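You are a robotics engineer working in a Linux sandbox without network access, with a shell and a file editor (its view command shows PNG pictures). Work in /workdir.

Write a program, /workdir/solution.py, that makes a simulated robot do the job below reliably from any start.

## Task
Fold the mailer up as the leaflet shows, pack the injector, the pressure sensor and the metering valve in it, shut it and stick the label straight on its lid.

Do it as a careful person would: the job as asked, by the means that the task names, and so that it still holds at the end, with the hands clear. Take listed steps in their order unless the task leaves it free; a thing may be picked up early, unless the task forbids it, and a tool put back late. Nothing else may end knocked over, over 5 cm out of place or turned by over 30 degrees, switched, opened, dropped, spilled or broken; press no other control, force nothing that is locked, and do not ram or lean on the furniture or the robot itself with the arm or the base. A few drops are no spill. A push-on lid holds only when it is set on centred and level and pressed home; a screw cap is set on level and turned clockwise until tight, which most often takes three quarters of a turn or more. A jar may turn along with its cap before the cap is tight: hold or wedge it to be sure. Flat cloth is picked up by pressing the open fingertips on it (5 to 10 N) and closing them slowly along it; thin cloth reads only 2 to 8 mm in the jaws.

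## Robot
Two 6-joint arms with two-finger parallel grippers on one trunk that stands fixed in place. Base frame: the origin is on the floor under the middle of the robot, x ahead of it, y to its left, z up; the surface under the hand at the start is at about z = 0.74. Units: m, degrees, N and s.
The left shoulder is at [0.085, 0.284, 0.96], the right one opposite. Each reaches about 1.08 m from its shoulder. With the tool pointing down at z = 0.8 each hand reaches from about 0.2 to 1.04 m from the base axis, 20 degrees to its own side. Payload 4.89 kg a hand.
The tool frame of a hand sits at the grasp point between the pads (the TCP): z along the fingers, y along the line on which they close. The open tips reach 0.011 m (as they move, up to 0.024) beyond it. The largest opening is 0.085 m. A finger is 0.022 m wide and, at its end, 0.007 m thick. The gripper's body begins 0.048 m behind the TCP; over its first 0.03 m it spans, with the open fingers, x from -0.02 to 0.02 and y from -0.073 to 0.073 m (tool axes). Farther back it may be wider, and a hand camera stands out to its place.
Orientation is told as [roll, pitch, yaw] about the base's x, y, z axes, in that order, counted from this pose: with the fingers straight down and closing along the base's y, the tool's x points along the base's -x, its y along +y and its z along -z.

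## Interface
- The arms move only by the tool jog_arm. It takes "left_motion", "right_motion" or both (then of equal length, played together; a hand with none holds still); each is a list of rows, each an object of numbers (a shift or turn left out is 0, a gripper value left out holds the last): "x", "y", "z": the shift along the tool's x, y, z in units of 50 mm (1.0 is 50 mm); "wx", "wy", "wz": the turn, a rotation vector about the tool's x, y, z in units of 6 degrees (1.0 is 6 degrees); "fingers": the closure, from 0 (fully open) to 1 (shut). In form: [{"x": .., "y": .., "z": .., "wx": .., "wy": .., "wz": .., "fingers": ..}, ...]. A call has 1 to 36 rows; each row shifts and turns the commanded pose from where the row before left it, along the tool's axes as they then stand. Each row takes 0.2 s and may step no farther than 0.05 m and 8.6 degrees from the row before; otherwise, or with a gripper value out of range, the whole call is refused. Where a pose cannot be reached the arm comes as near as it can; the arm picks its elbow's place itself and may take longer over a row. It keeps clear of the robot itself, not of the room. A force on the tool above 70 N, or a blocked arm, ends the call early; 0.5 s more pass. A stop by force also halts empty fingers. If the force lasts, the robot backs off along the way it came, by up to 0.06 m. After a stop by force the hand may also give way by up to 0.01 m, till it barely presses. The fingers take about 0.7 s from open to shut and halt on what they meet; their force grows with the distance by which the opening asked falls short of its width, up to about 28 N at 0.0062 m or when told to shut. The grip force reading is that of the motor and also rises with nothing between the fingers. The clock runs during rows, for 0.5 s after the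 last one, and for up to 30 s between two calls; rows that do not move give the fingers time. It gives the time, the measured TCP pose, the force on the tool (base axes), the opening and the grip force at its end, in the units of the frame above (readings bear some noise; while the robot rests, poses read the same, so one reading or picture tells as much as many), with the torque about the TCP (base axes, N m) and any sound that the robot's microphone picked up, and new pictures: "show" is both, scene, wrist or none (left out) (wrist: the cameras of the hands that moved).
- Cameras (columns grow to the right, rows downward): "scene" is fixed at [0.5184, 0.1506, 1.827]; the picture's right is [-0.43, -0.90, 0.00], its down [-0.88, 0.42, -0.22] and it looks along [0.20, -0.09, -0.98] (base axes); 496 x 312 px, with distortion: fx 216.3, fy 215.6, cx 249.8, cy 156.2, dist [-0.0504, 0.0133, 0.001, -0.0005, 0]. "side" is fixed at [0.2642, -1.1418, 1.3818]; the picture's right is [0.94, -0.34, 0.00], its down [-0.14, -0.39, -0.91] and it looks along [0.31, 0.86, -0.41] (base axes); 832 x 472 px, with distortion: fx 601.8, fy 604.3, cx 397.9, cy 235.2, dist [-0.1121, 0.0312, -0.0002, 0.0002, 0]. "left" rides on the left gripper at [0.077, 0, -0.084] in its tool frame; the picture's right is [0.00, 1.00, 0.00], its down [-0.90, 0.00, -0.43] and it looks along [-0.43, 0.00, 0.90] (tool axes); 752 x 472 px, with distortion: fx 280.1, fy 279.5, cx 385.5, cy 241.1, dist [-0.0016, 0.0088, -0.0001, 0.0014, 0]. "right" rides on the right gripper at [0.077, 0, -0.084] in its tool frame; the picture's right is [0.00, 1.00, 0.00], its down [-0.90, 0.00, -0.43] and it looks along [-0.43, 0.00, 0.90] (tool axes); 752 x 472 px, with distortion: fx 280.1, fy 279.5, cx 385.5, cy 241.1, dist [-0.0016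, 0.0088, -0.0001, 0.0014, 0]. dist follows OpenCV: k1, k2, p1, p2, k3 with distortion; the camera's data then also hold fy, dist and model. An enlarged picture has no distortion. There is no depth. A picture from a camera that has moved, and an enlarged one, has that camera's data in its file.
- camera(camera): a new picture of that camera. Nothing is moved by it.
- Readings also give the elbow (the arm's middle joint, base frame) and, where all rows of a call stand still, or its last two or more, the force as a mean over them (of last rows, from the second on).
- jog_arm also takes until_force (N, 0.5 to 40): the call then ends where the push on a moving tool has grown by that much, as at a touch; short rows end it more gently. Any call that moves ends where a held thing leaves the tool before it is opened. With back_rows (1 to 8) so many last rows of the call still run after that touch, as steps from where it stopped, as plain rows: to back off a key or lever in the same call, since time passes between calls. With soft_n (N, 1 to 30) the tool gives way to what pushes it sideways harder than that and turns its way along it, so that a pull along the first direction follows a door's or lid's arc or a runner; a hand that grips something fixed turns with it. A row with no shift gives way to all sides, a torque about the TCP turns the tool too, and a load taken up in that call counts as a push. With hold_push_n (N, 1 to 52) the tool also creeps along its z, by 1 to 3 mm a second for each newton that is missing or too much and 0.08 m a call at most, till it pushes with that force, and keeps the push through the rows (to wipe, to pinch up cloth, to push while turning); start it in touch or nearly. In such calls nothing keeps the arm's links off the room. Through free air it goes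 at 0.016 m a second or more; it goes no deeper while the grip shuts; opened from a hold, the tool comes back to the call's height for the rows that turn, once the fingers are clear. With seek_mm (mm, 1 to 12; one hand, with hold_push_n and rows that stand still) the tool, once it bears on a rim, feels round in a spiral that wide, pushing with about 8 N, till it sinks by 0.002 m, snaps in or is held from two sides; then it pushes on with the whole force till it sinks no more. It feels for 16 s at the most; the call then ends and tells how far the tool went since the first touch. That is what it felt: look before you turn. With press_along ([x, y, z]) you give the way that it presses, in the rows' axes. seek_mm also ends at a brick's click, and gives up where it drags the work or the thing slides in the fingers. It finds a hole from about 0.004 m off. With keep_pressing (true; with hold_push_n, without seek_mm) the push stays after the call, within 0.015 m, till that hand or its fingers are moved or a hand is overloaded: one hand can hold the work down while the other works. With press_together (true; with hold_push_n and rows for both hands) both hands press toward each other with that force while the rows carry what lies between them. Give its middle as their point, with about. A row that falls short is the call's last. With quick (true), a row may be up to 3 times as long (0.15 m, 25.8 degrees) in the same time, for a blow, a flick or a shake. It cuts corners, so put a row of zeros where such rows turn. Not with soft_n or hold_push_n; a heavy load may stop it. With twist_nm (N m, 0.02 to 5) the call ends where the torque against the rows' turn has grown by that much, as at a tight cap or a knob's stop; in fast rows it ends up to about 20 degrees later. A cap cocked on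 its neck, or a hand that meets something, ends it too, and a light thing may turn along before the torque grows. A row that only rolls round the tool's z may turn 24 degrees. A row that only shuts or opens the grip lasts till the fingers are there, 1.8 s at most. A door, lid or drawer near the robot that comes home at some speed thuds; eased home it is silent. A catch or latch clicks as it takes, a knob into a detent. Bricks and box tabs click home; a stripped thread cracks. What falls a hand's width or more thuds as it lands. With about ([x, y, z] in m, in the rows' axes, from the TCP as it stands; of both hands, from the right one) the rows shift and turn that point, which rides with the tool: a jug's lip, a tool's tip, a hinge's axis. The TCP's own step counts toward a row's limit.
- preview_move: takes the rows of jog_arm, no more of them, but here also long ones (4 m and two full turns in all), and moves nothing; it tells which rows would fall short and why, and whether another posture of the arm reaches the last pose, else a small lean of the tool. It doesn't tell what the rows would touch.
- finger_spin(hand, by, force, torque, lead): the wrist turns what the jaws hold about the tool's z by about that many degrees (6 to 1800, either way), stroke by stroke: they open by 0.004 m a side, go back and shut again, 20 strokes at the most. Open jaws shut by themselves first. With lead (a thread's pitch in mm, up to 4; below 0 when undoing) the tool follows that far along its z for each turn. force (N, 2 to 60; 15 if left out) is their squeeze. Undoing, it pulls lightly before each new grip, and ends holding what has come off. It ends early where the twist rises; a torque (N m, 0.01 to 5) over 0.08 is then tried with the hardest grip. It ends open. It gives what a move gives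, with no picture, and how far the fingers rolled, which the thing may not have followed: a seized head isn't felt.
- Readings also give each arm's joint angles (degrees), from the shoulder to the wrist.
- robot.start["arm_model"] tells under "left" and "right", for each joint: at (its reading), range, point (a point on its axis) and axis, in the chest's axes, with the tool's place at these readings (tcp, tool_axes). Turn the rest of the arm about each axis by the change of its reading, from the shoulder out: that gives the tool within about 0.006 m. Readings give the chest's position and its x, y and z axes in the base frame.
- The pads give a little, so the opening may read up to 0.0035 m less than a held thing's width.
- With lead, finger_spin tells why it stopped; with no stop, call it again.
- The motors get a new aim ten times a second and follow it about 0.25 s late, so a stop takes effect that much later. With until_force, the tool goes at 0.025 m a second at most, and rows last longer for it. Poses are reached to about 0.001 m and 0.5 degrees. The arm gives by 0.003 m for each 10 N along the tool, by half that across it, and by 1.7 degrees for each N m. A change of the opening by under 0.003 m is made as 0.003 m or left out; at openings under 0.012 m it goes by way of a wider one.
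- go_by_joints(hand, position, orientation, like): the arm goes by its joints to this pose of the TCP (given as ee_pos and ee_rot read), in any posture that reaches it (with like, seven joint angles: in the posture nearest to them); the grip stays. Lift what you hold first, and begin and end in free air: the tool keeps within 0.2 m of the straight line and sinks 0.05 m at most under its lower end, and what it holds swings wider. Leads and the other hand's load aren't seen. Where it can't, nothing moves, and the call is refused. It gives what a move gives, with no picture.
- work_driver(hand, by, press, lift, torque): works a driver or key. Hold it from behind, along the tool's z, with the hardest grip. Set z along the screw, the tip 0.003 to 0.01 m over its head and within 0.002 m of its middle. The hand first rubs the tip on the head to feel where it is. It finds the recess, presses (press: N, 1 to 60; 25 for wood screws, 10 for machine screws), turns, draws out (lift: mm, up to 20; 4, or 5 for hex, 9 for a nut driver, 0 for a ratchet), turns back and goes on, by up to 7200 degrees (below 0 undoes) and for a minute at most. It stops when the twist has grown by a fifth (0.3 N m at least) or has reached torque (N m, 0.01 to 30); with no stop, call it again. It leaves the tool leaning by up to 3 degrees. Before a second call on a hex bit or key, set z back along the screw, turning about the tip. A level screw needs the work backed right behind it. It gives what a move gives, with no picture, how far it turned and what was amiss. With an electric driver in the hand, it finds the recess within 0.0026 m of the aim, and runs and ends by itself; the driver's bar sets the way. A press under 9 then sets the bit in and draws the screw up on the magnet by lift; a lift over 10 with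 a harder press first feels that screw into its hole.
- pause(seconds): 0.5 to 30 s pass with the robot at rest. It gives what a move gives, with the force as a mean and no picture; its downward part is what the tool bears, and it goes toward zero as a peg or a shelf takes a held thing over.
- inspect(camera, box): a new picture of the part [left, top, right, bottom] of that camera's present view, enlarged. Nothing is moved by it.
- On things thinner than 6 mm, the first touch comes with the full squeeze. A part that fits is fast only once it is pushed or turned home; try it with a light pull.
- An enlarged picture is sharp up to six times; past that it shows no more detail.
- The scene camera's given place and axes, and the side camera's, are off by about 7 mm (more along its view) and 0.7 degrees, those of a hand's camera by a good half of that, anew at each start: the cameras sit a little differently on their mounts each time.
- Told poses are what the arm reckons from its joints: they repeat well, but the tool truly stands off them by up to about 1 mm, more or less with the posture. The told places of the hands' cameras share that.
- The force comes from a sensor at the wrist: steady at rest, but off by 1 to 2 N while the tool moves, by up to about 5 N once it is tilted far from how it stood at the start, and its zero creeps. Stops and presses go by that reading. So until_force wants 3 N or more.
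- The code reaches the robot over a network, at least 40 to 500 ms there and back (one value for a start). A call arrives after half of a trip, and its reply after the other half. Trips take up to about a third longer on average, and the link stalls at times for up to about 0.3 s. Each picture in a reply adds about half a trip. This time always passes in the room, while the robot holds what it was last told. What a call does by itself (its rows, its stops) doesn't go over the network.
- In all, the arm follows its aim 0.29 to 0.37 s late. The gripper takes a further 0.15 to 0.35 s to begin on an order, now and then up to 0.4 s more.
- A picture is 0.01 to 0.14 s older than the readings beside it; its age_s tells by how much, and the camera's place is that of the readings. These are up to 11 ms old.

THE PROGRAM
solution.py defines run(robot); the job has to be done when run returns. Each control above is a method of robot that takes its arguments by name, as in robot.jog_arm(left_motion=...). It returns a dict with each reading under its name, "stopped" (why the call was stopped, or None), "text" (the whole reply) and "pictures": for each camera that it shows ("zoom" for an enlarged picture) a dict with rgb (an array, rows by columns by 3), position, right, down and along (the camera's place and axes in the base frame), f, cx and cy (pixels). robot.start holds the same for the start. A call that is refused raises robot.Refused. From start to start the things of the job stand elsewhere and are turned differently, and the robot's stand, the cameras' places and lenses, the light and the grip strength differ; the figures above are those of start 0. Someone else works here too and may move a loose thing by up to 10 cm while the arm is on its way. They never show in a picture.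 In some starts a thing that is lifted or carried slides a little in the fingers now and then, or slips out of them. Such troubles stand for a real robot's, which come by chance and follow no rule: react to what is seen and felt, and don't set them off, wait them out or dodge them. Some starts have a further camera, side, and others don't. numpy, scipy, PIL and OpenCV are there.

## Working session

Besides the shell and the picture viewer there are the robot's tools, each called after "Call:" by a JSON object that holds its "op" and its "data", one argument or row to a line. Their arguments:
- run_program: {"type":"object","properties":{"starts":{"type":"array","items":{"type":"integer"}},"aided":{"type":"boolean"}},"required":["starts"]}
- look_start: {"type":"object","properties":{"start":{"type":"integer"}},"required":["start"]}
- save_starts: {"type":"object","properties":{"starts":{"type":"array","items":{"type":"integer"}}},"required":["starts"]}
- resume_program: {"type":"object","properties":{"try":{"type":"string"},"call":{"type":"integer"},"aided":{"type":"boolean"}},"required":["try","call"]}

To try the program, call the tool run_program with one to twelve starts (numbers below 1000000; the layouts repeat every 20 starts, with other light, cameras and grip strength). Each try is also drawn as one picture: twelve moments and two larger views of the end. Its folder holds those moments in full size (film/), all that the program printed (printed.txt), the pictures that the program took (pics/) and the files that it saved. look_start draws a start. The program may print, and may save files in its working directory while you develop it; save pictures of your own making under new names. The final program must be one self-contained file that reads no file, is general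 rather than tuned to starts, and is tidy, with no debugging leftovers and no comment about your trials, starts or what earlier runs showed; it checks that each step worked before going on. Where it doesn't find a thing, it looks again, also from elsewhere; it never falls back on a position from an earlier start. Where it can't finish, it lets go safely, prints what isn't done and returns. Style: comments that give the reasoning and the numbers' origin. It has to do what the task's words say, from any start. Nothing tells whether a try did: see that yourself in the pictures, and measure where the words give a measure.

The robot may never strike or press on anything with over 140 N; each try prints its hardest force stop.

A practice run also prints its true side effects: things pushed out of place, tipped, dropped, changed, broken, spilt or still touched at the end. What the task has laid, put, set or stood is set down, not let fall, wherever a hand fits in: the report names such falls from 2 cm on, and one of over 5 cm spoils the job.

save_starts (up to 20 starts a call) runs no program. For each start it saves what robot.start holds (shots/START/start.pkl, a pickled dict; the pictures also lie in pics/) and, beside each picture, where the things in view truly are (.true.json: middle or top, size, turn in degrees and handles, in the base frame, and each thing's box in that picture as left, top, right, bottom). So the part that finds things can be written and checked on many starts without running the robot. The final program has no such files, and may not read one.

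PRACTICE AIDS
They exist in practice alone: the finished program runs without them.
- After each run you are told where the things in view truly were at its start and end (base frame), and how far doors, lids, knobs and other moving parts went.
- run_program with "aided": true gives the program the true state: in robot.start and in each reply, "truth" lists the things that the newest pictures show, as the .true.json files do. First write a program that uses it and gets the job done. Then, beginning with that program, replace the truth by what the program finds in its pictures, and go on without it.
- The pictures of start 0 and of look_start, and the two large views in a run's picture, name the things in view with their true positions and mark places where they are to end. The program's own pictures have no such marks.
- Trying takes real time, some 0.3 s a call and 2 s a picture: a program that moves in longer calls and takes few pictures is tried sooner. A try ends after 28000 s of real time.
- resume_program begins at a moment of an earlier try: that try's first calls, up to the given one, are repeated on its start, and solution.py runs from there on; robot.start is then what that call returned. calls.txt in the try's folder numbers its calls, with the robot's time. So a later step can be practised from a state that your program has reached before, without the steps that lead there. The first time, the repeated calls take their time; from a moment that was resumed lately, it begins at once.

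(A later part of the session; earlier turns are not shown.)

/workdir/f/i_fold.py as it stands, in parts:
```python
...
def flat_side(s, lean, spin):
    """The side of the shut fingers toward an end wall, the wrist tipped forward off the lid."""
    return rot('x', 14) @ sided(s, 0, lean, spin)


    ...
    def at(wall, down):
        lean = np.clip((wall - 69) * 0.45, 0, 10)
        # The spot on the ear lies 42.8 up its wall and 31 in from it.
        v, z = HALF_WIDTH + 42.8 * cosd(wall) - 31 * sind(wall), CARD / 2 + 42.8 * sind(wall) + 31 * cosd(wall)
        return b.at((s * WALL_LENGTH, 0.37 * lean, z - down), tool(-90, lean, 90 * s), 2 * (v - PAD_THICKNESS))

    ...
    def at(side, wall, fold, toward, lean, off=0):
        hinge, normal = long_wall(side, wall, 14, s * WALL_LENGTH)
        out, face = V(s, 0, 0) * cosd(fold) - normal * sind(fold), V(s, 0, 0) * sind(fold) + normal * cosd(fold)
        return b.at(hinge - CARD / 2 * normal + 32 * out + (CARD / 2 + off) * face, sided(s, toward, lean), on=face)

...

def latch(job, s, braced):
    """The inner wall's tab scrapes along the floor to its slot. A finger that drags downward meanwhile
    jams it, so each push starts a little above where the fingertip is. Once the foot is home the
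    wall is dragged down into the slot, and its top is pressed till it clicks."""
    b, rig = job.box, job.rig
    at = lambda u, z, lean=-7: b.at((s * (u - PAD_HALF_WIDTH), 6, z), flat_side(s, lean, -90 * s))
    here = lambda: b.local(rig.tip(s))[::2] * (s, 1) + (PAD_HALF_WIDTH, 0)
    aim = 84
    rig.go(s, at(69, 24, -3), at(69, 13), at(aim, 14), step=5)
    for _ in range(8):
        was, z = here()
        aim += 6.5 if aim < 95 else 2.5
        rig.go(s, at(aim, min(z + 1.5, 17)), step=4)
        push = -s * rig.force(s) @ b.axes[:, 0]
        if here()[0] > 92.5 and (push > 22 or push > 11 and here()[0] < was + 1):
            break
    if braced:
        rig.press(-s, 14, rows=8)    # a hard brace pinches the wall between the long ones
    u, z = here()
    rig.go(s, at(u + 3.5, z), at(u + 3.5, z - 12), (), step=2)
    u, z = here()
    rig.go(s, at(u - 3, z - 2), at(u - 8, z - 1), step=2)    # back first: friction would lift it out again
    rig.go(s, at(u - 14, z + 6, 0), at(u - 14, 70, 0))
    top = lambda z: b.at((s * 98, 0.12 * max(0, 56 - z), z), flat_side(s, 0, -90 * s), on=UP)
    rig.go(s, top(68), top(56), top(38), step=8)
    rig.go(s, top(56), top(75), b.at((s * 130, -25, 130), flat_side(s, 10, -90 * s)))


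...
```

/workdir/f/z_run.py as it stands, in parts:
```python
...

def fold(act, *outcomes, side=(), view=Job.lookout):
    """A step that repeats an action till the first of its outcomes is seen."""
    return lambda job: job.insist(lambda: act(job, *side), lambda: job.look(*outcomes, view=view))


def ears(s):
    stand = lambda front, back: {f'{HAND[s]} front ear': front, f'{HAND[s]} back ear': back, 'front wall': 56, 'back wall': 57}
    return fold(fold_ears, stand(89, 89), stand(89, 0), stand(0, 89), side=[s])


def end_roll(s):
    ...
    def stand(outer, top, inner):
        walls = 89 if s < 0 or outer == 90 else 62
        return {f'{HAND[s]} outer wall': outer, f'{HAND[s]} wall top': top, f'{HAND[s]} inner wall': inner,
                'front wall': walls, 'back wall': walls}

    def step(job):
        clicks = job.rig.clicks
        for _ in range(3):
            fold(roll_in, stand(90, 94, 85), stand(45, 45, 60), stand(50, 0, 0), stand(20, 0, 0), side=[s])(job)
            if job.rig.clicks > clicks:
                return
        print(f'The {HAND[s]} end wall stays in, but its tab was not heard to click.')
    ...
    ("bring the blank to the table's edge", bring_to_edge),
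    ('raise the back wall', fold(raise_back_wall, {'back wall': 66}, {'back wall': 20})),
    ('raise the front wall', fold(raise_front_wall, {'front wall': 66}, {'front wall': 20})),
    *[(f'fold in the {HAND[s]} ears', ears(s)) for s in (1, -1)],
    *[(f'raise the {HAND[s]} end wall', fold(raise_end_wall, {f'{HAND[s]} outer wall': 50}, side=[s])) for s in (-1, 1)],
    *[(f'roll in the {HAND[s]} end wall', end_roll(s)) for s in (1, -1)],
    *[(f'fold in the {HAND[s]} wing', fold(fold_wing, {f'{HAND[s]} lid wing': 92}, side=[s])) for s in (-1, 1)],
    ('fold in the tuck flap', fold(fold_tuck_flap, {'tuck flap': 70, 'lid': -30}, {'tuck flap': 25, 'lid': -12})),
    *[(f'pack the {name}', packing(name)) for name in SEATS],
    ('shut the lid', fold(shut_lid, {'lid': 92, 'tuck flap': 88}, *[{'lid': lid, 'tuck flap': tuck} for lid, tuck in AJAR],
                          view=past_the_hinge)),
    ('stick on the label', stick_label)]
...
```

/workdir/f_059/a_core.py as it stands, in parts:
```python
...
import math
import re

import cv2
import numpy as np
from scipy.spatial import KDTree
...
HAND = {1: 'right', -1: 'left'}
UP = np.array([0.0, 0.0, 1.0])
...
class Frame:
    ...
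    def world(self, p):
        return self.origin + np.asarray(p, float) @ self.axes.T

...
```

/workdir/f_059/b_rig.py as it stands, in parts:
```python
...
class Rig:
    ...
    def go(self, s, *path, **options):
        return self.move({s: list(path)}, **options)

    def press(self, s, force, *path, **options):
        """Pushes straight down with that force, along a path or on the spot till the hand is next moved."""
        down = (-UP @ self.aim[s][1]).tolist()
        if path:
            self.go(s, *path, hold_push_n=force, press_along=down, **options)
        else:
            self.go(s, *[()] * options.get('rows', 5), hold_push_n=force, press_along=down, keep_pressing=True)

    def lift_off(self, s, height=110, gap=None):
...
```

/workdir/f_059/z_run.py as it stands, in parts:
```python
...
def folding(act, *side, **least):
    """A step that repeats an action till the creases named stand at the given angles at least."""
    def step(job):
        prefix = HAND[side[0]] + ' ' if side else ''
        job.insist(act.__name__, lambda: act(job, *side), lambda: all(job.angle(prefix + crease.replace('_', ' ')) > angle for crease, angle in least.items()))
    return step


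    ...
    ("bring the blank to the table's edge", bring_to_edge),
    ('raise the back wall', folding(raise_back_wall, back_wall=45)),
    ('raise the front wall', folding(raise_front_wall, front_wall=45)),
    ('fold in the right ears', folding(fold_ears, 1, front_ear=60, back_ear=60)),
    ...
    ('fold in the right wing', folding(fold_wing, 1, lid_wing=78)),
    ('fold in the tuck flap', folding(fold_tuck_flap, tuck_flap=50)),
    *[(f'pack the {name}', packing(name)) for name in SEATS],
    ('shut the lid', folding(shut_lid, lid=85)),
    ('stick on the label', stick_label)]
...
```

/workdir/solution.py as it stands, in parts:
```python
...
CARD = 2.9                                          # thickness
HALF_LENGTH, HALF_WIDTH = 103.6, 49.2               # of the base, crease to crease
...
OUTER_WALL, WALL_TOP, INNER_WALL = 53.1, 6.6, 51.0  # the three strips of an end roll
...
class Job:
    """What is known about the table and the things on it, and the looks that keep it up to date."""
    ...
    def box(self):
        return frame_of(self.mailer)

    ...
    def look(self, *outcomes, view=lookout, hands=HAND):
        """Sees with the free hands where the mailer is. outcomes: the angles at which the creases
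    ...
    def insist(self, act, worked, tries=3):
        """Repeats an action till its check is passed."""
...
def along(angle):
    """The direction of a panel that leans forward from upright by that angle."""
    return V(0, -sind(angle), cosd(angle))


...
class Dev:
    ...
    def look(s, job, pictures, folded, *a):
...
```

```bash
cd /workdir && cp -r f f_061 && python3 - <<'E'
import re
def sub(path, a, b):
    t = open(path).read(); assert t.count(a) == 1, (path, a, t.count(a)); open(path, 'w').write(t.replace(a, b))
sub('f/b_rig.py', '''    def press(self, s, force, *path, **options):
        """Pushes straight down with that force, along a path or on the spot till the hand is next moved."""
        down = (-UP @ self.aim[s][1]).tolist()
        if path:
            self.go(s, *path, hold_push_n=force, press_along=down, **options)
        else:
            self.go(s, *[()] * options.get('rows', 5), hold_push_n=force, press_along=down, keep_pressing=True)
''', '''    def press(self, s, force, rows=5):
        """Pushes straight down with that force, till the hand is next moved."""
        self.go(s, *[()] * rows, hold_push_n=force, press_along=(-UP @ self.aim[s][1]).tolist(), keep_pressing=True)
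''')
sub('f/i_fold.py', '''    jams it, so each push starts a little above where the fingertip is. Once the foot is home the
    wall is dragged down into the slot, and its top is pressed till it clicks."""
''', '''    jams it, so each push starts a little above where the fingertip is. Once the foot is home the
    wall is dragged down into the slot."""
''')
sub('f/i_fold.py', '''    top = lambda z: b.at((s * 98, 0.12 * max(0, 56 - z), z), flat_side(s, 0, -90 * s), on=UP)
    rig.go(s, top(68), top(56), top(38), step=8)
    rig.go(s, top(56), top(75), b.at((s * 130, -25, 130), flat_side(s, 10, -90 * s)))
''', '''    # The pushes take the mailer along. The wall's inside, which the finger felt, tells how far.
    job.mailer['x'], job.mailer['y'], _ = b.world((s * max(u - (HALF_LENGTH - WALL_TOP - CARD / 2), 0), 0, 0))


def press_home(job, s):
    """Presses on the top of an end roll, which is 56 mm high. 18 mm of the arm's give make about 35 N."""
    top = lambda z: job.box.at((s * 98, 0, z), flat_side(s, 0, -90 * s), on=UP)
    job.rig.go(s, top(72))
    job.rig.go(s, top(56), top(38), step=8)
    job.rig.go(s, top(56), top(75), job.box.at((s * 130, -25, 130), flat_side(s, 10, -90 * s)))
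''')
sub('f/i_fold.py', '''    latch(job, s, braced)
    if braced:
''', '''    latch(job, s, braced)
    press_home(job, s)
    if braced:
''')
t = open('f/z_run.py').read()
t = t.replace('''def fold(act, *outcomes, side=(), view=Job.lookout):
    """A step that repeats an action till the first of its outcomes is seen."""
    return lambda job: job.insist(lambda: act(job, *side), lambda: job.look(*outcomes, view=view))
''', '''def folding(act, *outcomes, view=Job.lookout):
    """A step that repeats an action till the first of its outcomes is seen. The others are ways to fail."""
    return lambda job: job.insist(lambda: act(job), lambda: job.look(*outcomes, view=view))
''')
t = t.replace("return fold(fold_ears, stand(89, 89), stand(89, 0), stand(0, 89), side=[s])", "return folding(partial(fold_ears, s=s), stand(89, 89), stand(89, 0), stand(0, 89))")
t = t.replace('''            fold(roll_in, stand(90, 94, 85), stand(45, 45, 60), stand(50, 0, 0), stand(20, 0, 0), side=[s])(job)
''', '''            folding(partial(roll_in, s=s), stand(90, 94, 85), stand(45, 45, 60), stand(50, 0, 0), stand(20, 0, 0))(job)
            if s > 0:
                press_home(job, s)    # once more, as the brace may have held the wall short of home
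''')
t = t.replace("fold(raise_back_wall", "folding(raise_back_wall").replace("fold(raise_front_wall", "folding(raise_front_wall")
t = t.replace("fold(raise_end_wall, {f'{HAND[s]} outer wall': 50}, side=[s])", "folding(partial(raise_end_wall, s=s), {f'{HAND[s]} outer wall': 50})")
t = t.replace("fold(fold_wing, {f'{HAND[s]} lid wing': 92}, side=[s])", "folding(partial(fold_wing, s=s), {f'{HAND[s]} lid wing': 92})")
t = t.replace("fold(fold_tuck_flap", "folding(fold_tuck_flap").replace("fold(shut_lid", "folding(shut_lid").replace("                          view=past_the_hinge", "                             view=past_the_hinge")
open('f/z_run.py', 'w').write(t)
sub('f/a_core.py', 'import re\n\n', 'import re\nfrom functools import partial\n\n')
E
python3 build.py final && cp solution.py v/final_a.py && python3 -m pyflakes solution.py 2>&1 | head; python3 - <<'E'
import ast, re, collections
src = open('/workdir/solution.py').read(); tree = ast.parse(src)
names = [n.name for n in ast.walk(tree) if isinstance(n, (ast.FunctionDef, ast.ClassDef))] + [t.id for n in tree.body if isinstance(n, ast.Assign) for x in n.targets for t in ast.walk(x) if isinstance(t, ast.Name)]
for n in names:
    if len(re.findall(r'\b' + n + r'\b', src)) < 2: print('unused', n)
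print(max(map(len, src.splitlines())), sum(len(l) > 130 for l in src.splitlines()))
E
```

```text
1601 lines
python3.13: No module named pyflakes
139 9
```

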